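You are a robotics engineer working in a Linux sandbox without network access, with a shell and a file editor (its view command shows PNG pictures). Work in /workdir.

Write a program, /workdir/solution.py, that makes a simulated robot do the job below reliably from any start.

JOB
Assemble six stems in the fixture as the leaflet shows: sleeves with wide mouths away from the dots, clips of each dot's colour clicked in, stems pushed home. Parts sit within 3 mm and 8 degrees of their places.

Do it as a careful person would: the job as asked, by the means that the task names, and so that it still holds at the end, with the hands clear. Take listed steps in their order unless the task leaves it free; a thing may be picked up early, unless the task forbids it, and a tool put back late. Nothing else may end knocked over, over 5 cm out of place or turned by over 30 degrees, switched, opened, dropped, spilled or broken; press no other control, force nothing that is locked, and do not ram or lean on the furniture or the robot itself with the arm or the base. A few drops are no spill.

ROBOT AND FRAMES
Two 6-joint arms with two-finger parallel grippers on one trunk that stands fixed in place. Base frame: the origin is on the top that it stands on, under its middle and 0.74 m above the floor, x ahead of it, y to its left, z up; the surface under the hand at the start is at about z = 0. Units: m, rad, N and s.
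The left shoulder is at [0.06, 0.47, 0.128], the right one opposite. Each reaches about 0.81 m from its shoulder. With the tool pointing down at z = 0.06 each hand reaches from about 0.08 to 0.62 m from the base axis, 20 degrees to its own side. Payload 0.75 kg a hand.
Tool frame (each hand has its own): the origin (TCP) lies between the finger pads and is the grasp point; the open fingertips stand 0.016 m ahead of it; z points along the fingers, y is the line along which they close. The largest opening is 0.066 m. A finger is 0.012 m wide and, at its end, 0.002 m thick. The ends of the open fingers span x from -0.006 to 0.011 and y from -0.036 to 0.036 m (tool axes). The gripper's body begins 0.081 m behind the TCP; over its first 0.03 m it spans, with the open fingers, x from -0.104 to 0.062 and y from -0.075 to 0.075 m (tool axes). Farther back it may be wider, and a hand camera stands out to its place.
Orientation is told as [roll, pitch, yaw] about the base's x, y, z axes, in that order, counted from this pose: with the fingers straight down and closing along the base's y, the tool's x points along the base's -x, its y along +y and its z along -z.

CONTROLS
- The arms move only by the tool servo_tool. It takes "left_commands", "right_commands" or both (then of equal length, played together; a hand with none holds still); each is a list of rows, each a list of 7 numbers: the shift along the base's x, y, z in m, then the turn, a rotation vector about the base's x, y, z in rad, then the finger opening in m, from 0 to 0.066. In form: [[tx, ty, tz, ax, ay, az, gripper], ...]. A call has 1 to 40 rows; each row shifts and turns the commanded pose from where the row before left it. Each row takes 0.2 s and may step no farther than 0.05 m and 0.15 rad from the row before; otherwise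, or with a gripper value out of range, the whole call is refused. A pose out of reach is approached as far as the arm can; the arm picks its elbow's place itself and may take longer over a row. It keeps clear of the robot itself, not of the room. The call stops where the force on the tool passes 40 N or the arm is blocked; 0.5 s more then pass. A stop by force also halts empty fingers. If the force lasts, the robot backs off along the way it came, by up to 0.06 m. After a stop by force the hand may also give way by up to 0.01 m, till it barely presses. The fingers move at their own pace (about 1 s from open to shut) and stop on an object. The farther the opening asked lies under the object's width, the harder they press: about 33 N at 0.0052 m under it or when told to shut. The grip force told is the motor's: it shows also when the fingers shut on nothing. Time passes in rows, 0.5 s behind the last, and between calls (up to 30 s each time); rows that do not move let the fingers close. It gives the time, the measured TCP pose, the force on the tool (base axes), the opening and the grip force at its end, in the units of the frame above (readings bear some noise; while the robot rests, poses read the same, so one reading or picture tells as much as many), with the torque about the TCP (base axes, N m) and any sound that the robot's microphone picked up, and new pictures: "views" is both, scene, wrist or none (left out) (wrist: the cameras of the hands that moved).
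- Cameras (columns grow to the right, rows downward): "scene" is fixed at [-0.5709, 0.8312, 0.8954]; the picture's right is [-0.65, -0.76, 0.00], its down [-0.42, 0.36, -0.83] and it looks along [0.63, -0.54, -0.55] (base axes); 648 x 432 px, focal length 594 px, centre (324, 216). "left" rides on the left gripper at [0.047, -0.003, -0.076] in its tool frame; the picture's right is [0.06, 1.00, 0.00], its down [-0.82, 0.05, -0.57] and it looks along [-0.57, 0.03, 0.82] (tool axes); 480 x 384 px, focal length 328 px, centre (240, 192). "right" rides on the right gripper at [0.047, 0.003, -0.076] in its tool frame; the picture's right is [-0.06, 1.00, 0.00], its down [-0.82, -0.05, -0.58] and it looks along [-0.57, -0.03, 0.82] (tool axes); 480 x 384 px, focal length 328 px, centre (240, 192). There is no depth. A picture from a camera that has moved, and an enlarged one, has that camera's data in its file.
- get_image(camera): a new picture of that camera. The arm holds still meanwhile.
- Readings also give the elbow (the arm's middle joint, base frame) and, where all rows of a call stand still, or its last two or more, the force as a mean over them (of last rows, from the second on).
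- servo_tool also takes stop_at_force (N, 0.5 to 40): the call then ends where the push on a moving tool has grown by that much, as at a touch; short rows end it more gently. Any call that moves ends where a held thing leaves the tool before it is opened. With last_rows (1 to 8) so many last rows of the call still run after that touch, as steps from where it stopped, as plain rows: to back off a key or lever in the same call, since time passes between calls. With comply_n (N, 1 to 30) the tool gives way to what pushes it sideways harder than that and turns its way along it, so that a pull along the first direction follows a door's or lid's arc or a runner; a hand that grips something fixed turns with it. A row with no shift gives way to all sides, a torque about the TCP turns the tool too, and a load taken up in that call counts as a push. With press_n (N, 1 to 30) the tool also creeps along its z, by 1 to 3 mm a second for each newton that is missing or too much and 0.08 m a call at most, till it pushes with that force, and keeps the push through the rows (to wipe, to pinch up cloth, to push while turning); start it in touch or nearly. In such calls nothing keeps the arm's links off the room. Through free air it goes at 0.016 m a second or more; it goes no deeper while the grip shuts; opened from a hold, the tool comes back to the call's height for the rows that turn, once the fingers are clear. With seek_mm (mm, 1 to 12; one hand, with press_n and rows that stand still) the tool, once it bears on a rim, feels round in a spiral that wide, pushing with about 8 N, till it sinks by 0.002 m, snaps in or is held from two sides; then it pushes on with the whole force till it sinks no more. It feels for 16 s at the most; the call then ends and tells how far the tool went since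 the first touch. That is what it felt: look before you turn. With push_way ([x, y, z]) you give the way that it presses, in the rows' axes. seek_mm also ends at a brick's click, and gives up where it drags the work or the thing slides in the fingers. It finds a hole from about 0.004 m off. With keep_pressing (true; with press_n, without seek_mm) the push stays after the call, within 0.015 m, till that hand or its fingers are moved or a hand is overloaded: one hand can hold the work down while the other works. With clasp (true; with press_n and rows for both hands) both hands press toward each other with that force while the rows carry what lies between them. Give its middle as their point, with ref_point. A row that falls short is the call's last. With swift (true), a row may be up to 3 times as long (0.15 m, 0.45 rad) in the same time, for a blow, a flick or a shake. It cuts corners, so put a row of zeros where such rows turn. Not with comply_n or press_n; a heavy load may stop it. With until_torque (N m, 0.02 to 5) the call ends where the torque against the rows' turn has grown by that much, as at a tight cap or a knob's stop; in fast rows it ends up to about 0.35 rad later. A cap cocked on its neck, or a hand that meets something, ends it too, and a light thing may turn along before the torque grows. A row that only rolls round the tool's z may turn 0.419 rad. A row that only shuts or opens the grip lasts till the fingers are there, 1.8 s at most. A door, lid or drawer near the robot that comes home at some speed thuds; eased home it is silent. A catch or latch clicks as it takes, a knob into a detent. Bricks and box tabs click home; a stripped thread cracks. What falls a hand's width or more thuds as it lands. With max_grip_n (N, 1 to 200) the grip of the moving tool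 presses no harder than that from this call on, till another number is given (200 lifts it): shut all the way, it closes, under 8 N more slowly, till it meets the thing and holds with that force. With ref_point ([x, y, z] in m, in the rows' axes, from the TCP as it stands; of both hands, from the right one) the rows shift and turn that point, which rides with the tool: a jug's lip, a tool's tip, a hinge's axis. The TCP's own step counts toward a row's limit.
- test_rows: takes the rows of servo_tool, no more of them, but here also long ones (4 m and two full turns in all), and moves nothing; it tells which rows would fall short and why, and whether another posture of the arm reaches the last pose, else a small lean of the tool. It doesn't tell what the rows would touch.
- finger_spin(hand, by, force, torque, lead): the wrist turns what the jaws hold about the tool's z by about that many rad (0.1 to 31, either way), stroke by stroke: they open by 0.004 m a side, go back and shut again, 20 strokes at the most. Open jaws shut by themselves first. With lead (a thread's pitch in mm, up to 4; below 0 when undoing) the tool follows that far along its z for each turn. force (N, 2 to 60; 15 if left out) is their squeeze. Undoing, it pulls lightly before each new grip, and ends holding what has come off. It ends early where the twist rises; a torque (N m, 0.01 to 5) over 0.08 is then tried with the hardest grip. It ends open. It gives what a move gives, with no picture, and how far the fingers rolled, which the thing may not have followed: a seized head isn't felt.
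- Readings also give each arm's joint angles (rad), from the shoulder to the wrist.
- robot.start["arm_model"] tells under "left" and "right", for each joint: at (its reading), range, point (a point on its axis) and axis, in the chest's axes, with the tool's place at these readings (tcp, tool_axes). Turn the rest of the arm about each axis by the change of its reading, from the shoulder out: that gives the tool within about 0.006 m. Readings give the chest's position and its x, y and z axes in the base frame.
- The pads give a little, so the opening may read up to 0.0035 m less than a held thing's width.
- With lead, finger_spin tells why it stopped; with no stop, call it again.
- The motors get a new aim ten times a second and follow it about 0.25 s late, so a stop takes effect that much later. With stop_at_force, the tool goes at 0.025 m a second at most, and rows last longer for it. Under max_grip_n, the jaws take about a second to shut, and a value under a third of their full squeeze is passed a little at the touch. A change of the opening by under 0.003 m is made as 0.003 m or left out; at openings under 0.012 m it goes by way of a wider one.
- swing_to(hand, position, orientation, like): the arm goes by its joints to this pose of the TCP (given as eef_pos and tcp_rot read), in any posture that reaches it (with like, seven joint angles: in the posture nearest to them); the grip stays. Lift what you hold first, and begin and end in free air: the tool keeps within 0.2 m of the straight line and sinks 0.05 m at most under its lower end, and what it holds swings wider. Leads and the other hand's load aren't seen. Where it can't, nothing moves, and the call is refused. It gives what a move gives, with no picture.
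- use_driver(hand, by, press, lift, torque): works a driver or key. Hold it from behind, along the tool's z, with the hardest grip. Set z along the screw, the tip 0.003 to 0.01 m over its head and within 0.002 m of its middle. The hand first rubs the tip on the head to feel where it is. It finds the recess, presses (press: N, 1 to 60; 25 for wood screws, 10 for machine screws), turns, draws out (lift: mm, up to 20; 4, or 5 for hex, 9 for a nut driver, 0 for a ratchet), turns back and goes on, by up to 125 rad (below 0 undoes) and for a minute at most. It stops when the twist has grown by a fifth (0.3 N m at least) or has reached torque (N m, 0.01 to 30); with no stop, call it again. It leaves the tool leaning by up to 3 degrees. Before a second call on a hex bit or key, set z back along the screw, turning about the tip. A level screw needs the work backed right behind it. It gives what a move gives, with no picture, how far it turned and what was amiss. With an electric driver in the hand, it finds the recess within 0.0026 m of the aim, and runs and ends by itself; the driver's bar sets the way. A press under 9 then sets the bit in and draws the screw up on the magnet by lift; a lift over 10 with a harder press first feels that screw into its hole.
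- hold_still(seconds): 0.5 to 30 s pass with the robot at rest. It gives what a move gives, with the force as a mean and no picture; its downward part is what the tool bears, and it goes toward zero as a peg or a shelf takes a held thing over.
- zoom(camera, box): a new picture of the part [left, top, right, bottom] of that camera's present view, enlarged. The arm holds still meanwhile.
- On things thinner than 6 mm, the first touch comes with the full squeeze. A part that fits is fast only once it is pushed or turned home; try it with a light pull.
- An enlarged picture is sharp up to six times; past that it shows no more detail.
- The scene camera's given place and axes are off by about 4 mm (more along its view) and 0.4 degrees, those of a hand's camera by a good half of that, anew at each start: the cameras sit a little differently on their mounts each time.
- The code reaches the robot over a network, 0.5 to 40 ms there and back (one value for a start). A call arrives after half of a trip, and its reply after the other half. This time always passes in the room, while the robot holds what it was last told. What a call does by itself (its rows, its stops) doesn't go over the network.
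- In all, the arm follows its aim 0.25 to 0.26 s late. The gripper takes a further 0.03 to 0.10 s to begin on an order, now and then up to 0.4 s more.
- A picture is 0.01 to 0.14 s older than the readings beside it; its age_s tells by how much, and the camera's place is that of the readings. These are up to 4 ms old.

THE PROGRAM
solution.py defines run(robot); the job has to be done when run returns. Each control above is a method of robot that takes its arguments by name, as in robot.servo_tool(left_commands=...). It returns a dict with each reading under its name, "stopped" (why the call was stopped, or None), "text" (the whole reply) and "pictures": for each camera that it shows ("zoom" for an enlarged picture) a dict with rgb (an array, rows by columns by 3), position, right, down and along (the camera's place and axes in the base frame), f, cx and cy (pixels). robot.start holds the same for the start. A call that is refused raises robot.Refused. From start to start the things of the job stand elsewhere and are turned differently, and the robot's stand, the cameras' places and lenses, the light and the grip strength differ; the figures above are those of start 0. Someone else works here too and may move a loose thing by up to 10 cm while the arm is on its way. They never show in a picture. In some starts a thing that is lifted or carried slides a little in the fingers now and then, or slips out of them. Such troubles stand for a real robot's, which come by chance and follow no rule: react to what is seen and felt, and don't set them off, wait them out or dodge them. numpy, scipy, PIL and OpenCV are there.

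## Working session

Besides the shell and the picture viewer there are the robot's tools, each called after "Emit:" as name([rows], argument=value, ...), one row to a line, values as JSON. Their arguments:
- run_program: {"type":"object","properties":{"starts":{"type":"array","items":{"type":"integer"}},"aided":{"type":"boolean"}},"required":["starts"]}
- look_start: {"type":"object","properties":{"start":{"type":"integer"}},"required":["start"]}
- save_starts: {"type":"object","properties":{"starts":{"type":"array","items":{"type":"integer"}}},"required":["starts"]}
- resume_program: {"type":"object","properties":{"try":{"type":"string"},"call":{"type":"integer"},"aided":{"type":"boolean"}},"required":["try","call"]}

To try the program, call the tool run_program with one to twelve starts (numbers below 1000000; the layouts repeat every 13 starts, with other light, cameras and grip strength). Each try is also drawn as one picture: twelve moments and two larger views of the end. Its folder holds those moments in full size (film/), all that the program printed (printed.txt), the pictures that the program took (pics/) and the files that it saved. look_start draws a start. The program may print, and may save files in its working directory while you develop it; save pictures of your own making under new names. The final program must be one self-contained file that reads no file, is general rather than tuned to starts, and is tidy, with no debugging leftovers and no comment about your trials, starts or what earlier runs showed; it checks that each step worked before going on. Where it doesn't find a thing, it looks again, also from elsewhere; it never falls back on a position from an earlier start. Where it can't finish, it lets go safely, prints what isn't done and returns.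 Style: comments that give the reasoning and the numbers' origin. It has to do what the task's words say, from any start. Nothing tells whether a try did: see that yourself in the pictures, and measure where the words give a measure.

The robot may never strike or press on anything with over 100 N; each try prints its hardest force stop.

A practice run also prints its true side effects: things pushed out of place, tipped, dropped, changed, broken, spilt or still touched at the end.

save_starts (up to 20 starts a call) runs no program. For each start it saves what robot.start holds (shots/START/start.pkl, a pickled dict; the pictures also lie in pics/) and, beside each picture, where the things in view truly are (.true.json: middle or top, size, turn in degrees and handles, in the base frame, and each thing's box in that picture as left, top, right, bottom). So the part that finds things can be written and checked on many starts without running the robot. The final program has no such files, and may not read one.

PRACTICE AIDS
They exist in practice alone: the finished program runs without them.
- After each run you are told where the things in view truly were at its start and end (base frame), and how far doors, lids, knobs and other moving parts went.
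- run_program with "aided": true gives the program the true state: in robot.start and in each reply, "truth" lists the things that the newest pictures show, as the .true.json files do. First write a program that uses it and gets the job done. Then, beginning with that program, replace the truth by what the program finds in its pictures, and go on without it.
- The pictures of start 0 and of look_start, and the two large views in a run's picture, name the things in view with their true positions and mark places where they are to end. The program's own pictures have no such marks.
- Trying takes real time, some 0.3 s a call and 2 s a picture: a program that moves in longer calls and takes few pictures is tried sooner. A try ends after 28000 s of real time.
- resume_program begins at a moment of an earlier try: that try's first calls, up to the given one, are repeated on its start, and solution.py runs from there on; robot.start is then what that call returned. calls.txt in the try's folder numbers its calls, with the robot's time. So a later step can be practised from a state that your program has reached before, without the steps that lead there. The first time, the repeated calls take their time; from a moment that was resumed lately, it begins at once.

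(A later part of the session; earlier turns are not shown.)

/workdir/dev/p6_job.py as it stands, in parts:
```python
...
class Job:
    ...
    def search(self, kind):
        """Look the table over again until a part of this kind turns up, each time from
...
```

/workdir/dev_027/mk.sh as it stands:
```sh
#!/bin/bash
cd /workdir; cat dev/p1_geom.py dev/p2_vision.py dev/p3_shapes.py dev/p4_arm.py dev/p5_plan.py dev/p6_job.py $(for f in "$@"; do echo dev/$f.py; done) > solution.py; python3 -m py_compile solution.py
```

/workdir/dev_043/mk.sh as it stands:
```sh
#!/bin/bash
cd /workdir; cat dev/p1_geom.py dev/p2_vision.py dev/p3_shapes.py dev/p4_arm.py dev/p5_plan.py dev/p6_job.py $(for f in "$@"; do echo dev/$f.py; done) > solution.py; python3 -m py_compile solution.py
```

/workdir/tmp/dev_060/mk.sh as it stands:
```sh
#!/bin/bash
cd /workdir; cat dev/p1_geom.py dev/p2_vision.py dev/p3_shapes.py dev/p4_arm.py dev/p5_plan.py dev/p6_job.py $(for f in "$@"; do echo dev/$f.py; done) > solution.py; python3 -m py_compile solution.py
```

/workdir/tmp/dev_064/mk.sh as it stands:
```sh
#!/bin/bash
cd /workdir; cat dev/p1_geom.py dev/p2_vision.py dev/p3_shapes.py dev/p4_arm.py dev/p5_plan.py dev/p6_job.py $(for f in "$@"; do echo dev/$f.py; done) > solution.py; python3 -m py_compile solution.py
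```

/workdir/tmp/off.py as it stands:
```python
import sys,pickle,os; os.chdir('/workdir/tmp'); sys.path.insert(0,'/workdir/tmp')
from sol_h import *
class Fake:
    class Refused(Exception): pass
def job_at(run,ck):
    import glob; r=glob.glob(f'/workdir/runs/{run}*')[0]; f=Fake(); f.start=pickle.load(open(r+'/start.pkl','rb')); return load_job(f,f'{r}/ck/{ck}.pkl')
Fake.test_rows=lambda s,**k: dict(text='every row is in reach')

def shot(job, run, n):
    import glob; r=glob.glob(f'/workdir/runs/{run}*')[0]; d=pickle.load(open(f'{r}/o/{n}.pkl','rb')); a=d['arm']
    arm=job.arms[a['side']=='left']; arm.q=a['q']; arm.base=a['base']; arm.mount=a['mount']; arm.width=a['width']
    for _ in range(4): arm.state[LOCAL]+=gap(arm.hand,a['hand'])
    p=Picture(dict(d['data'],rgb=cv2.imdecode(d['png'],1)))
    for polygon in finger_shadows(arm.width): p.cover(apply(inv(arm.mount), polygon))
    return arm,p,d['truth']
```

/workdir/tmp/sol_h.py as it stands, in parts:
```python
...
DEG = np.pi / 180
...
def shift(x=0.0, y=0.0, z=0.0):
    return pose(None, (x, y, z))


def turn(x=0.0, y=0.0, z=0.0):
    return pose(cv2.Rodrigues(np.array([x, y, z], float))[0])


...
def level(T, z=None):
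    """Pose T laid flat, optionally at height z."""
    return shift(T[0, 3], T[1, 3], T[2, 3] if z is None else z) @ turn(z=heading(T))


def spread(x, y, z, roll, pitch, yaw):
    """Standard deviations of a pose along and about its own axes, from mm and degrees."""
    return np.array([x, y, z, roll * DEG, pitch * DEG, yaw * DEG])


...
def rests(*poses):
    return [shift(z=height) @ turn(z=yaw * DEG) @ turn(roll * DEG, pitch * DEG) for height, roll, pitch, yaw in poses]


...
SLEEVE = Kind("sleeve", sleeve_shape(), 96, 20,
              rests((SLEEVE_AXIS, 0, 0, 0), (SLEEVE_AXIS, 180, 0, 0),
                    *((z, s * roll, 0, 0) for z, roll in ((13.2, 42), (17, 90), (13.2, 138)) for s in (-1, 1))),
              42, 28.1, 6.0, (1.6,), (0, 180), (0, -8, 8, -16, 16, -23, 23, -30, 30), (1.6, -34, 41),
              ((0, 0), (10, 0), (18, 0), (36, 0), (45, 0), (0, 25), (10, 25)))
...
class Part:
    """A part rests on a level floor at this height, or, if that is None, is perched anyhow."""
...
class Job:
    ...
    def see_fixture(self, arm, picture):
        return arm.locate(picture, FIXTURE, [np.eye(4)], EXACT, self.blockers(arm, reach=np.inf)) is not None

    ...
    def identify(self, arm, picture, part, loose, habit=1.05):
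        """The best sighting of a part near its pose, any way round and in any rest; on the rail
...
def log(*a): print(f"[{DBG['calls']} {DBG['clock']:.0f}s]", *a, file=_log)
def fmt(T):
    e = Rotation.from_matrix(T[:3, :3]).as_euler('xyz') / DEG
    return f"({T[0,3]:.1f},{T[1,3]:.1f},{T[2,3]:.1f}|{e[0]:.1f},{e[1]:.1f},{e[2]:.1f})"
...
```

```bash
cd /workdir; cat > tmp/dr.sh <<'EOF'
grep "MISHAP\|CHOSE\|TRUTH dr\|known\|FINAL" /workdir/runs/$1*/log.txt | python3 -c "
import sys,re
last=''
for l in sys.stdin:
    if 'TRUTH' in l or 'FINAL' in l: l=l[:22]+str([t[1:] for t in eval(l[l.index('[('):]) if '$2' in t[0] and t[1][2]>14 and (abs(t[1][1])>4 or t[1][2]>45)])
    if 'known' in l:
        k=str([t[1:] for t in eval(l[l.index('known')+6:]) if '$2' in t[0]]); 
        if k==last: continue
        last=k; l=l[:l.index('known')]+k
    print(l.strip()[:170])" | sed -n '/TRUTH dr/,$p'
EOF
bash tmp/dr.sh 070 sle; grep "match sleeve" runs/070*/log.txt | python3 -c "
import sys,re,collections
d=collections.OrderedDict()
for l in sys.stdin:
    m=re.search(r'pic(\d+) score ([\d.]+).* m ([\d.e+-]+)',l); d.setdefault(m[1],[]).append((float(m[3]),float(m[2])))
print([(k,max(v)[1]) for k,v in d.items() if len(v)>=60][:12])"
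```

```text
[225 399s] TRUTH dropp[([339, -89, 33], -90.0, 25)]
[229 402s]  [([159, -280], -167, 0, 0.51), ([24, -189], -86, 0, 0.56), ([-316, -240], -105, 0, 0.46)]
[235 439s]  CHOSE ('sleeve', '(158.9,-279.7,12.5|0.0,0.0,-167.5)', 'right', 0.0, '(1.6,0.0,-6.0|0.0,0.0,180.0)', 'square')
[258 501s]  CHOSE ('sleeve', '(24.2,-189.2,12.5|0.0,0.0,-86.0)', 'right', 0.0, '(0.1,0.0,-5.3|0.0,-8.0,180.0)', 'square')
[274 524s] TRUTH dropp[([375, 15, 43], -109.0, 37), ([339, -89, 33], -90.0, 25)]
[278 527s]  [([-316, -240], -105, 0, 0.46)]
[284 562s]  CHOSE ('sleeve', '(57.1,5.1,52.5|35.0,8.0,-110.0)', 'right', 1.3, '(-1.2,0.0,-4.7|0.0,-15.0,180.0)', 'SHUNT')
[303 624s]  CHOSE ('sleeve', '(56.0,-177.2,13.2|42.0,0.0,-109.8)', 'right', 0.0, '(1.6,1.1,-1.7|-33.0,0.0,180.0)', 'SHUNT')
[306 629s]  CHOSE ('sleeve', '(62.9,-174.2,12.5|0.0,0.0,-109.4)', 'right', 0.0, '(0.1,0.0,-5.3|0.0,-8.0,180.0)', 'square')
[328 658s]  CHOSE ('sleeve', '(-316.3,-240.0,12.5|0.0,0.0,-105.0)', 'right', 11.8, '(-34.0,-1.2,-1.6|36.0,0.0,180.0)', 'SHUNT')
[330 664s]  CHOSE ('sleeve', '(-318.0,-237.2,12.5|0.0,0.0,75.3)', 'right', 7.2, '(19.2,-14.5,-2.0|0.0,-42.0,90.0)', 'SHUNT')
[348 691s]  CHOSE ('sleeve', '(-179.1,-222.0,12.5|0.0,0.0,73.1)', 'right', 0.0, '(-1.4,0.0,-4.6|0.0,16.0,0.0)', 'square')
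[365 720s] TRUTH dropp[([338, -101, 31], -91.0, 22), ([294, -39, 68], -61.0, 0)]
[369 724s]  []
[375 757s]  CHOSE ('sleeve', '(-20.2,-40.9,68.7|2.1,-0.3,-61.3)', 'right', 0.0, '(-1.4,0.0,-4.6|0.0,16.0,0.0)', 'square')
[398 829s]  CHOSE None
[428 883s]  CHOSE None
[460 959s]  CHOSE None
[491 1023s]  CHOSE None
[521 1082s]  CHOSE None
[553 1164s]  CHOSE None
[584 1226s]  CHOSE None
[613 1285s]  CHOSE None
[645 1364s]  CHOSE None
[645 1364s] MISHAP no sleeve is to be found
[('233', 0.4), ('235', 0.39), ('282', 0.39), ('284', 0.59), ('373', 0.38), ('375', 0.61), ('546', 0.46)]
```

```bash
cd /workdir; dev/mk.sh hooks; cp solution.py tmp/sol_h.py; tmp/ov.sh 070_start241 3 0.8 229 233 235 && echo ok; cd tmp; cat > t71.py <<'EOF'
from off import *
job=job_at('064_start241','sleeve2')
for n,(x,y) in ((233,(0,10)),(235,(25,-41))):
    arm,p,tr=shot(job,'070_start241',n)
    job.see_fixture(arm,p)
    place=shift(x,y,0)@turn(z=-70*DEG)
    for s in (-1,1):
      for sp in (spread(10,10,4,10,6,8),spread(15,15,4,10,6,14)):
        b=job.identify(arm,p,Part(SLEEVE,level(place,20)@shift(30*s)@SLEEVE.rests[0]@turn(y=22*s*DEG)),sp)
        print(n,s,fmt(b.pose),round(b.score,2),round(b.merit))
EOF
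python3 t71.py
```

```text
233 -1 (-3.7,16.6,46.2|94.6,-17.6,-85.7) 0.33 30
233 -1 (-43.9,12.9,45.1|-42.2,17.6,91.0) 0.37 35
233 1 (-2.0,-2.3,47.4|-94.0,-10.4,89.5) 0.33 25
233 1 (-19.8,-8.7,42.6|-85.2,-11.2,92.2) 0.36 36
235 -1 (4.2,-3.4,41.8|88.1,18.5,93.9) 0.39 39
235 -1 (-17.6,-19.2,41.1|83.4,-15.1,-89.9) 0.35 33
235 1 (24.6,-91.2,27.3|-7.3,23.1,-90.0) 0.56 100
235 1 (24.4,-91.2,32.4|-7.1,24.9,-90.0) 0.57 108[ WARN:0@0.008] global loadsave.cpp:275 findDecoder imread_('/workdir/runs/070_start241/229.png'): can't open/read file: check file path/integrity
Traceback (most recent call last):
  File "/workdir/tmp/grid.py", line 6, in <module>
    im=cv2.imread(f); im=cv2.resize(im,(int(480*sc),int(480*sc*im.shape[0]/im.shape[1])),interpolation=cv2.INTER_CUBIC if sc*480>im.shape[1] else cv2.INTER_AREA)
                                                               ^^^^^^^^
AttributeError: 'NoneType' object has no attribute 'shape'
```

View /workdir/tmp/a.png

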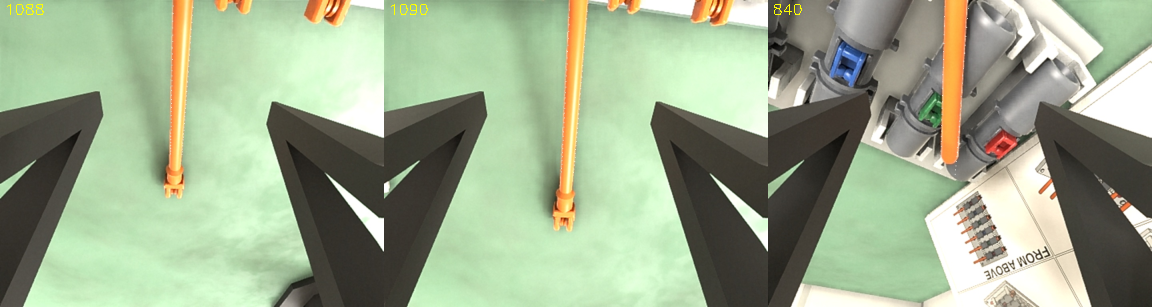

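```bash
cd /workdir; ls dev; wc -l dev/p*.py; grep -n "def find_lost" -A70 dev/p6_job.py
```

```text
col.py
err0.py
err1.py
fing0.py
fingfit.py
fixfit.py
fk0.py
hooks.py
kin0.py
lag.py
leaf.py
mk.sh
p1_geom.py
p2_vision.py
p3_shapes.py
p4_arm.py
p5_plan.py
p6_job.py
parts.py
raw.py
rematch.py
shapefit.py
stiff.py
t_body.py
t_clip.py
t_find.py
t_fix.py
t_lay.py
t_mast.py
t_mast2.py
t_plan.py
t_room.py
t_tip.py
vis0.py
x1.py
x10.py
x11.py
x12.py
x13.py
x14.py
x15.py
x16.py
x17.py
x18.py
x19.py
x2.py
x20.py
x21.py
x22.py
x23.py
x24.py
x25.py
x26.py
x27.py
x3.py
x4.py
x5.py
x6.py
x7.py
x8.py
x9.py
   179 dev/p1_geom.py
   246 dev/p2_vision.py
   169 dev/p3_shapes.py
   377 dev/p4_arm.py
   345 dev/p5_plan.py
   764 dev/p6_job.py
    69 dev/parts.py
  2149 total
252:    def find_lost(self, arm, kind, *places):
253-        """Look for a part that has left the fingers at one of these poses. Unless it turns up on
254-        the table, it may have come to rest on the fixture below, at any of its levels."""
255-        known = len(self.plan.loose)
256-        for place in places:
257-            self.look_for(arm, kind, place[:3, 3] * (1, 1, 0))
258-            if len(self.plan.loose) > known:
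259-                return
260-        for place in places:
261-            over = clearance(level(place, 0)[None, :3, 3], self.plan.bench[:1])[0] < kind.length / 2
262-            picture = over and self.view(arm, level(place, SEAT)[:3, 3], 220)
263-            if picture and self.see_fixture(arm, picture):
264-                best = max((self.identify(arm, picture, Part(kind, level(place, z) @ kind.rests[0]), spread(10, 10, 4, 10, 6, 8))
265-                            for z in (PLATE, BEAM, POSTS, SEAT + SLEEVE_AXIS)), key=lambda sighting: sighting.merit)
266-                if best.score > ENOUGH:
267-                    self.plan.loose.append(Part(kind, best.pose))
268-                    return
269-
270-    def search(self, kind):
271-        """Look the table over again until a part of this kind turns up, each time from
272-        other viewpoints."""
273-        self.searches += 1
274-        if self.searches > SEARCHES:
275-            raise Mishap(f"no {kind.name} is to be found")
276-        offset, distance = ((0, 340), (70, 270), (-70, 270))[self.searches % 3]
277-        for arm in sorted(self.arms, key=lambda arm: arm is not self.busy):
278-            for point in self.spots(arm) + [np.array([0, DOT_Y, PLATE])]:
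279-                picture = self.view(arm, point + (offset, offset / 2, 0), distance)
280-                if picture:
281-                    self.scan(arm, picture, [kind])
282-                if any(part.kind is kind for part in self.plan.loose):
283-                    return
284-
285-    def prepare(self):
286-        for arm in self.arms:
287-            self.park(arm)
288-        for arm in self.arms:
289-            if not (arm.find_mount() or self.view(arm, self.spots(arm)[0], 300) and arm.find_mount()):
290-                raise Mishap(f"the {arm.side} camera does not make out its fingers")
291-        first, fixture = self.find_fixture()
292-        self.plan.bench = [(np.eye(4), (-150, -100, -20), (150, 68, PLATE - 0.5)), (np.eye(4), (-141, -58, 0), (141, 58, POSTS + 2))]
293-        self.plan.room = [(shift(165) @ turn(y=30 * DEG), (0, -260, 0), (250, 260, 304)),
294-                          (shift(365), (0, -2000, 0), (500, 2000, 2000))]
295-        for arm in self.arms:
296-            arm.anchor(inv(fixture), spread(25, 25, 0, 0, 0, 4) if arm is first else spread(4, 4, 0, 0, 0, 1))
297-        for arm in sorted(self.arms, key=lambda arm: arm is not first):
298-            arm.base = first.base
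299-            self.calibrate(arm)
300-            if arm is first:
301-                self.find_leaflet(arm)
302-            self.survey(arm)
303-        if not all(bay.colour for bay in self.bays):
304-            raise Mishap("the colours of the dots can't be read")
305-
306-    # ---- taking a part
307-
308-    def choose(self, kind):
309-        """A part of this kind, and the grasp and arm to fit it with, or else to move it. First
310-        come those that are perched or have tumbled, or lie close to the fixture, which is the
311-        more in the way the fuller it gets; then the awkward ones, since the near bays leave more choice."""
312-        plan, holds, options = self.plan, self.holds[kind.name], []
313-        for part in [part for part in plan.loose if part.kind is kind]:
314-            grasp, arm = plan.useful_grasp(part, holds, 8)
315-            urgency = 200 * (part.floor is None) + 100 * (not part.upright) + 50 * part.handled + 30 * (abs(part.pose[1, 3]) < 170)
316-            options.append((urgency + (grasp.cost if arm else -1), part, grasp, arm))
317-        for _, part, grasp, arm in sorted(options, key=lambda option: -option[0]):
318-            if arm is None:
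319-                # There are few places that both arms reach, so the one that can fit it had better move it.
320-                spares = makeshifts(kind) + lug_grasps(part)
321-                grasp, arm = plan.grasp(part, {arm: [spare._replace(cost=spare.cost + 6 * (not holds[arm])) for spare in spares]
322-                                               for arm in self.arms})
```

```bash
cd /workdir; cat dev/p6_job.py | sed -n 1,420p
```

```text
# ----------------------------------------------------------------------------- the job

UP = np.array([0, 0, 1.0])
EXACT = np.zeros(6)
HOME = 32.7         # a stem's middle along its sleeve when its collar meets the wide mouth
BORE_PLAY = 2.5     # the bore is this much wider than the stem all round, so the stem lies low
CLIP_SEAT = 12.2    # a clip's middle over the sleeve's axis once it has clicked in,
CLIP_PROUD = 1.2    # and how much higher it lies on the catches before that
TILT = 6 * DEG      # lifts a sleeve's narrow end 10 mm over its wide one, clear of the posts
TRIES = 12          # at each step
SEARCHES = 8        # of the whole table, in all


def read_dots(picture, fixture):
    """By bay, the colours of the dots that show if the fixture has this pose in the camera."""
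    disc = np.array([(x, y, 0) for x in (-4, 0, 4) for y in (-4, 0, 4)])
    return {number: colour for number, colour in product(range(6), CLIPS)
            if picture.share(colour, apply(fixture, disc + (bay_x(number), DOT_Y, PLATE))) > 0.85}


def fork_upright(picture, stem):
    """Whether both prongs' ends show, and the slot between them, for this pose in the camera."""
    ends = [picture.share("orange", apply(stem, [(-106.8, side * y, z) for y in (4.3, 5.1, 5.9) for z in (-3, -1.5, 0)]))
            for side in (-1, 1)]
    slot = picture.share("orange", apply(stem, [(-108, y, z) for y in (-1, 0, 1) for z in (-4.5, -3.5)]))
    return min(ends) - slot > 0.25


def centred(picture, camera, rod):
    """A rod's pose slid along it just so far that a whole stem overhangs no end that is in sight."""
    def bare(x):
        across = apply(inv(camera) @ rod, [(x, y, 0) for y in (-3, 0, 3)])
        return picture.share("table", across) + picture.share("grey", across) > 0.9

    beyond = np.array([x for x in range(-175, 176, 5) if bare(x)])
    return rod @ shift(min(range(-70, 71, 10), key=lambda x: np.sum(np.abs(beyond - x) < 105) + abs(x) / 10))


class Bay:
    def __init__(self, number):
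        self.number, self.x = number, bay_x(number)
        # The sleeve's narrow end, and with it the clip's roller, points to the dot.
        self.seat = shift(self.x, 0, SEAT) @ turn(z=-90 * DEG)
        self.colour = None
        self.sleeve = self.clip = self.stem = None      # the poses of the parts that are in it
        self.clicked = self.home = self.checked = False
        self.rolls, self.rolling = 0, None              # how often its stem has been rolled, and which way

    @property
    def pocket(self):
        """Where a clip lies before it is pressed in."""
        return self.sleeve @ shift(POCKET, 0, CLIP_SEAT + CLIP_PROUD)

    def contents(self):
        return [(kind.shape, place) for kind, place in ((SLEEVE, self.sleeve), (CLIPS.get(self.colour), self.clip), (STEM, self.stem))
                if place is not None]

    def lacks(self):
        """The steps that are still to do here."""
        steps = {"sleeve": self.sleeve is not None, "clip": self.clicked, "stem": self.home, "last check": self.checked}
        return [step for step, done in steps.items() if not done]


class Job:
    def __init__(self, robot):
        self.arms = [Arm(robot, "right"), Arm(robot, "left")]
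        self.plan = Planner(self.arms)
        self.bays = [Bay(number) for number in range(6)]
        self.busy = self.arms[0]            # the one arm that is not parked
        self.holds = {}                     # by a kind's name, the grasps that will fit the next one
        self.searches = 0

    # ---- getting about

    def park(self, arm):
        arm.opening = 66.0
        self.move(arm, arm.base @ hand_pose(400, np.sign(arm.pivots[0, 1]) * 430, 200))

    def move(self, arm, goal):
        """Up, across and down."""
        for hand in self.plan.route(arm, goal):
            error = gap(arm.hand, hand)
            if norm(error[:3]) > 8 or norm(error[3:]) > 3 * DEG:
                arm.go(hand)

    def travel(self, arm, goal):
        if self.busy is not arm:
            self.park(self.busy)
        self.busy = arm
        self.move(arm, goal)

    def view(self, arm, point, distance, **options):
        """A picture of this point, or None if this arm can't get one."""
        hand = self.plan.viewpoint(arm, np.array(point, float), distance, **options)
        if hand is None:
            return None
        arm.opening = 66.0
        try:
            self.travel(arm, hand)
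        except (Mishap, arm.robot.Refused):
            return None
        return arm.picture()

    def blockers(self, arm, x=0.0, reach=1.5 * PITCH, but=None):
        """The load, and the parts in the bays within reach of x, but for the one at that pose."""
        things = [(shape, place) for bay in self.bays if abs(bay.x - x) < reach for shape, place in bay.contents() if place is not but]
        return things + ([(arm.load.kind.shape, arm.hand @ arm.held)] if arm.load else [])

    def see_fixture(self, arm, picture):
        return arm.locate(picture, FIXTURE, [np.eye(4)], EXACT, self.blockers(arm, reach=np.inf)) is not None

    def see_fitted(self, arm, picture, kind, guesses, loose, but):
        blockers = self.blockers(arm, guesses[0][0, 3], but=but) + [(FIXTURE, np.eye(4))]
        return arm.locate(picture, kind.shape, guesses, loose, blockers)

    def resee_sleeve(self, arm, picture, bay, loose):
        place = self.see_fitted(arm, picture, SLEEVE, [bay.sleeve], loose, bay.sleeve)
        if place is not None:
            bay.sleeve = place

    # ---- finding things

    def spots(self, arm):
        """Points that, seen from 380 mm, cover this arm's half of the table."""
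        side = np.sign(arm.pivots[0, 1])
        return [apply(arm.base, (x, side * y, 0))
                for x, y in ((310, 200), (530, 260), (530, 440), (290, 420), (70, 250), (110, 70))]

    def fixture_at(self, arm, picture, patch):
        """The pose of the fixture that shows as this patch, or None. Its edges fit nearly as well
        the other way round, which the dots rule out, or one bay off, so that is tried too."""
        def merit(sighting):
            return sighting.merit * (len(read_dots(picture, sighting.in_camera)) >= 3)

        best = max((arm.sight(picture, FIXTURE, level(patch, 0) @ turn(z=end), spread(10, 10, 0, 0, 0, 5))
                    for end in (0, np.pi)), key=merit)
        best = max((arm.sight(picture, FIXTURE, level(best.pose) @ shift(x), spread(5, 5, 0, 0, 0, 1))
                    for x in (-PITCH, 0, PITCH)), key=merit)
        return level(best.pose) if best.score > 0.5 and merit(best) else None

    def find_fixture(self):
        """The arm that finds the fixture, and its pose. Both arms have to reach it, so begin between them."""
        for arm in self.arms:
            for point in [(330, 0, 0), (270, 0, 0), (390, 0, 0)] + self.spots(arm):
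                picture = self.view(arm, point, 380)
                for patch in picture.patches(arm.camera, "grey", 295, 165, PLATE)[:2] if picture else []:
                    place = self.fixture_at(arm, picture, patch)
                    if place is not None:
                        return arm, place
        raise Mishap("the fixture is nowhere to be seen")

    def calibrate(self, arm):
        """Show the filter the fixture from several sides, and read the dots meanwhile."""
        facing, seen = -np.sign(arm.pivots[0, 1]), 0
        for x, distance, yaw in ((0, 330, 90), (-40, 250, 30), (40, 210, 75), (-80, 220, -15)):
            picture = self.view(arm, (x, -facing * 30, BEAM), distance, yaws=facing * (yaw + np.array([0, 15])))
            if picture and self.see_fixture(arm, picture):
                seen += 1
                for number, colour in read_dots(picture, inv(arm.camera)).items():
                    self.bays[number].colour = colour
        if seen < 2:
            raise Mishap(f"the {arm.side} camera does not make out the fixture")

    def find_leaflet(self, arm):
        """It stands right behind the fixture, and the wall 40 mm behind its top. Until it is
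        found, all of that strip counts as taken."""
        picture = self.view(arm, (230, 0, 60), 480, yaws=(-30, -15, 0, 15, 30))
        place = picture and arm.locate(picture, LEAFLET, [shift(175)], spread(8, 25, 0.5, 0.2, 0.5, 3))
        if place is not None:
            self.plan.room[0] = (place @ turn(y=30 * DEG), (0, -210, 0), (250, 210, 304))

    def identify(self, arm, picture, part, loose, habit=1.05):
        """The best sighting of a part near its pose, any way round and in any rest; on the rail
        it can only be upright. Where two fit about equally, it is taken to be upright, and by
        the factor `habit` to lie as it was believed to."""
        blockers = self.blockers(arm, part.pose[0, 3]) + [(FIXTURE, np.eye(4))] if part.floor is None and part.shape is not ROD else []
        rests = part.kind.rests[:1] if part.floor == RAIL else part.kind.rests
        sightings = [(arm.sight(picture, part.shape, part.ground @ turn(z=end * DEG), loose, blockers, rest),
                      (1.1 if rest is rests[0] else 1) * (habit if rest is part.rest and not end else 1))
                     for rest in rests for end in range(0, 360, 90 if part.small else 180)]
        return max(sightings, key=lambda pair: pair[0].merit * pair[1])[0]

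    def see_rack(self, arm, picture, point):
        """The rack's pose, if it shows clearly under this point. It is light and may get shoved."""
        for patch in picture.patches(arm.camera, "wood", 230, 50, BOARD):
            if (np.abs(apply(inv(patch), point)[:2]) < (140, 45)).all():
                rack = arm.sight(picture, RACK, level(patch, 0), spread(15, 4, 0, 0, 0, 2))
                if rack.score > 0.7 and rack.whole > 0.5:
                    self.plan.rack = [(rack.pose, *box) for box in RACK.boxes]
                    return rack.pose
        return None

    def clip_at(self, arm, picture, kind, patch):
        """The clip that shows as this patch. Its size tells little of its height, so it lies
        where the line of sight meets the rail, the board, the fixture's plate or the table."""
        rail, board, plate, table = (Part(kind, arm.lifted(patch, floor), floor) for floor in (RAIL, BOARD, PLATE, 0))
        if clearance(level(plate.pose, 0)[None, :3, 3], self.plan.bench[:1]) < 0:
            return plate
        ring = [(15 * np.cos(a), 15 * np.sin(a), -3) for a in np.arange(16) * np.pi / 8]
        wood = picture.share("wood", apply(inv(arm.camera) @ rail.pose, ring))
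        rack = self.see_rack(arm, picture, rail.pose[:3, 3]) if wood else None
        if rack is None:
            return rail if wood > 0.5 else table
        return next((part for part, outline in ((rail, (115, 5.5)), (board, (116, 26)))
                     if (np.abs((inv(rack) @ part.pose)[:2, 3]) < outline).all()), table)

    def part_at(self, arm, picture, kind, patch):
        """The part that shows as this patch, or None if there can't be one."""
        plan, part = self.plan, Part(kind, patch, 0)
        if kind is STEM and clearance(apply(part.pose, kind.shape.core), plan.bench[:1]).min() < 0:
            return Part(kind, arm.lifted(patch, BEAM))      # it leans on the fixture, or lies across it
        if part.small:
            part = self.clip_at(arm, picture, kind, patch)
        middle = level(part.pose, 5)[None, :3, 3]
        # All that can lie flat on the fixture is a clip beside the cradles, and a dot is none.
        dots = [(shift(bay.x, DOT_Y), (-10, -10, 0), (10, 10, PLATE)) for bay in self.bays if bay.colour in (None, kind.shape.colour)]
        barred = plan.bench[1:2] + dots if part.floor == PLATE else plan.bench[:1]
        return part if min(plan.distances(arm, middle, False), clearance(middle, barred)) >= 0 else None

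    def scan(self, arm, picture, kinds):
        """Add the parts of these kinds that lie about in this picture to the list."""
        plan = self.plan
        for bay in self.bays:
            if bay.stem is not None:
                picture.cover(apply(inv(arm.camera) @ bay.stem, [(-112, -9, 0), (112, -9, 0), (112, 9, 0), (-112, 9, 0)]))
        for kind in kinds:
            for patch in picture.patches(arm.camera, kind.shape.colour, kind.length, kind.width, kind.rests[0][2, 3])[:8]:
                part = self.part_at(arm, picture, kind, patch)
                if part is None:
                    continue
                best = self.identify(arm, arm.picture(part.pose[:3, 3]) if part.small else picture, part,
                                     spread(2 + kind.length / 30, 3, 0.3, 0.5, 0.3, 1 + 200 / kind.length))
                found = Part(kind, best.pose, part.floor, best.score * best.whole)
                same = [other for other in plan.loose if other.kind is kind and
                        (np.abs(apply(inv(other.frame), found.pose[:3, 3])[:2]) < (kind.length * 0.7 + 8, 20)).all()]
                if best.score > ENOUGH and best.whole > 0.6 and all(other.score < found.score for other in same):
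                    plan.loose = [other for other in plan.loose if other not in same] + [found]

    def survey(self, arm):
        for point in self.spots(arm):
            picture = self.view(arm, point, 380)
            if picture:
                self.scan(arm, picture, [SLEEVE, STEM, *CLIPS.values()])

    def look_for(self, arm, kind, point):
        picture = self.view(arm, point, 300)
        if picture:
            self.scan(arm, picture, [kind])

    def find_lost(self, arm, kind, *places):
        """Look for a part that has left the fingers at one of these poses. Unless it turns up on
        the table, it may have come to rest on the fixture below, at any of its levels."""
        known = len(self.plan.loose)
        for place in places:
            self.look_for(arm, kind, place[:3, 3] * (1, 1, 0))
            if len(self.plan.loose) > known:
                return
        for place in places:
            over = clearance(level(place, 0)[None, :3, 3], self.plan.bench[:1])[0] < kind.length / 2
            picture = over and self.view(arm, level(place, SEAT)[:3, 3], 220)
            if picture and self.see_fixture(arm, picture):
                best = max((self.identify(arm, picture, Part(kind, level(place, z) @ kind.rests[0]), spread(10, 10, 4, 10, 6, 8))
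                            for z in (PLATE, BEAM, POSTS, SEAT + SLEEVE_AXIS)), key=lambda sighting: sighting.merit)
                if best.score > ENOUGH:
                    self.plan.loose.append(Part(kind, best.pose))
                    return

    def search(self, kind):
        """Look the table over again until a part of this kind turns up, each time from
        other viewpoints."""
        self.searches += 1
        if self.searches > SEARCHES:
            raise Mishap(f"no {kind.name} is to be found")
        offset, distance = ((0, 340), (70, 270), (-70, 270))[self.searches % 3]
        for arm in sorted(self.arms, key=lambda arm: arm is not self.busy):
            for point in self.spots(arm) + [np.array([0, DOT_Y, PLATE])]:
                picture = self.view(arm, point + (offset, offset / 2, 0), distance)
                if picture:
                    self.scan(arm, picture, [kind])
                if any(part.kind is kind for part in self.plan.loose):
                    return

    def prepare(self):
        for arm in self.arms:
            self.park(arm)
        for arm in self.arms:
            if not (arm.find_mount() or self.view(arm, self.spots(arm)[0], 300) and arm.find_mount()):
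                raise Mishap(f"the {arm.side} camera does not make out its fingers")
        first, fixture = self.find_fixture()
        self.plan.bench = [(np.eye(4), (-150, -100, -20), (150, 68, PLATE - 0.5)), (np.eye(4), (-141, -58, 0), (141, 58, POSTS + 2))]
        self.plan.room = [(shift(165) @ turn(y=30 * DEG), (0, -260, 0), (250, 260, 304)),
                          (shift(365), (0, -2000, 0), (500, 2000, 2000))]
        for arm in self.arms:
            arm.anchor(inv(fixture), spread(25, 25, 0, 0, 0, 4) if arm is first else spread(4, 4, 0, 0, 0, 1))
        for arm in sorted(self.arms, key=lambda arm: arm is not first):
            arm.base = first.base
            self.calibrate(arm)
            if arm is first:
                self.find_leaflet(arm)
            self.survey(arm)
        if not all(bay.colour for bay in self.bays):
            raise Mishap("the colours of the dots can't be read")

    # ---- taking a part

    def choose(self, kind):
        """A part of this kind, and the grasp and arm to fit it with, or else to move it. First
        come those that are perched or have tumbled, or lie close to the fixture, which is the
        more in the way the fuller it gets; then the awkward ones, since the near bays leave more choice."""
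        plan, holds, options = self.plan, self.holds[kind.name], []
        for part in [part for part in plan.loose if part.kind is kind]:
            grasp, arm = plan.useful_grasp(part, holds, 8)
            urgency = 200 * (part.floor is None) + 100 * (not part.upright) + 50 * part.handled + 30 * (abs(part.pose[1, 3]) < 170)
            options.append((urgency + (grasp.cost if arm else -1), part, grasp, arm))
        for _, part, grasp, arm in sorted(options, key=lambda option: -option[0]):
            if arm is None:
                # There are few places that both arms reach, so the one that can fit it had better move it.
                spares = makeshifts(kind) + lug_grasps(part)
                grasp, arm = plan.grasp(part, {arm: [spare._replace(cost=spare.cost + 6 * (not holds[arm])) for spare in spares]
                                               for arm in self.arms})
            if arm:
                return part, grasp, arm
            plan.loose.remove(part)
        return None

    def pick(self, part, grasp, arm):
        """One try at taking a part. It is looked at twice on the way down, as it may have been moved."""
        planned, rest, arm.opening = part.frame, part.rest, 66.0
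        self.travel(arm, self.plan.above(arm, planned @ grasp.hand))
        # How far it may be off in height, roll and pitch. A clip's size tells little of its
        # height, a stem's outline little of its roll.
        tilts = (0.3, 0.5, 0.3) if part.floor is not None else {"sleeve": (2, 8, 4), "stem": (15, 0.5, 10)}.get(part.kind.name, (0.3, 8, 8))
        for first in (True, False):
            picture = arm.picture(part.pose[:3, 3] if part.small else None)
            if first:
                # Among the fixture's many edges a wrong way round fits more easily by chance. And
                # two viewpoints that disagree must not send the hand to and fro for ever.
                habit = (2 if part.floor is None else 1.05) + 0.2 * part.looks
                part.looks += 1
                place = arm.believe(self.identify(arm, picture, part, spread(7, 7, *tilts, 4 + 4 * part.small), habit))
            else:
                place = arm.believe(arm.sight(picture, part.shape, part.frame, spread(2, 2, *tilts, 2), (), inv(part.frame) @ part.pose))
            if place is None:
                self.plan.loose.remove(part)
                arm.bad_poses.append(arm.hand)
                return self.find_lost(arm, part.kind, part.pose)
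            part.put(centred(picture, arm.camera, place) if part.shape is ROD and first else place)
            if (part.rest is not rest or not near(part.frame, planned, spread(15, 15, 15, 8, 8, 8))
                    or self.plan.cost(arm, [part.frame @ grasp.hand]) == np.inf):
                return None         # to be planned anew
            if first:
                arm.go(part.frame @ grasp.hand @ shift(z=-30))
        self.close_on(part, grasp, arm)

    def close_on(self, part, grasp, arm):
        kind, hand = part.kind, part.frame @ grasp.hand
        part.score = 0          # it may get shoved now, so any later sighting of it is better
        arm.opening = grasp.opening
        for back in (16, 9):
            if not arm.resting:
                arm.go(hand @ shift(z=-back), 8)
        # A thin rod's picture tells little about its height, so the table is felt for instead.
        # A perched one is taken up to 5 mm deeper than it seems to need.
        if not arm.settle(hand @ shift(z=-9), (3, 6) if kind is STEM else (1.5, 3)):
            raise Mishap(f"something is in the way to the {kind.name}")
        if kind is STEM:
            arm.feel(hand[:3, 2], 12 if part.floor is None else 20)
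            if part.floor == 0:
                part.pose = shift(z=apply(arm.hand, fingers(grasp.opening))[:, 2].min() - 0.3) @ part.pose
        else:
            arm.go(hand, 8)
            arm.settle(hand, (1.5, 1.2))
            # A slanting finger may meet the table early; that will do for a thick part.
            if arm.hand[2, 3] - hand[2, 3] > kind.width / 4:
                raise Mishap(f"the fingers don't get down beside the {kind.name}")
        # A clip weighs next to nothing. Should it slip under the full squeeze, it would shoot off the table.
        arm.grip(0, 8 if part.small else 200)
        if not (kind.fits(arm.width) if grasp.square else arm.holding):
            arm.grip(grasp.opening)
            raise Mishap(f"the fingers did not close on the {kind.name}")
        self.plan.loose.remove(part)
        arm.take(part, pinched(inv(arm.hand) @ part.pose), grasp)
        if part.shape is ROD and abs(part.pose[2, 0]) > np.sin(4 * DEG):
            # Its upper end may be in a sleeve's mouth, though by 30 mm at most on such a slant.
            hand = shift(*level(part.pose)[:3, 0] * -45 * np.sign(part.pose[2, 0])) @ arm.hand
            arm.go(hand, 8)
        arm.go(shift(z=16) @ arm.hand, 15)
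        arm.go(self.plan.above(arm, hand), 25)

    def put_down(self, arm, holds):
        """Lay the load where it can be taken with one of these holds, if any are given."""
        part = self.plan.handy_spot(arm, holds)
        if part is None:
            raise Mishap(f"there is no room to put the {arm.load.kind.name} down")
        hand = part.pose @ inv(arm.held)
        self.travel(arm, self.plan.above(arm, hand))
        arm.go(hand @ shift(z=-20), 25)
        arm.check_grip()
        self.lower(arm, shift(z=0.5) @ hand)
        ends_known = arm.load.shape is not ROD
        self.let_go(arm, 30)
        if ends_known:
            part.handled = True
            self.plan.loose.append(part)
        else:
            self.look_for(arm, part.kind, part.pose[:3, 3])

    def lower(self, arm, hand):
        arm.go(shift(z=8) @ hand, 8)
        arm.go(shift(z=3) @ hand, 4)
        arm.settle(hand, (6, 1), 3)

    def fetch(self, kind, places):
        """The arm that holds a part of this kind ready for these places; it fetches one unless
        it still does. One that has given trouble twice is put down and taken afresh."""
        self.holds[kind.name] = self.plan.holds(kind, places)
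        for _ in range(16):
            arm = self.busy
```

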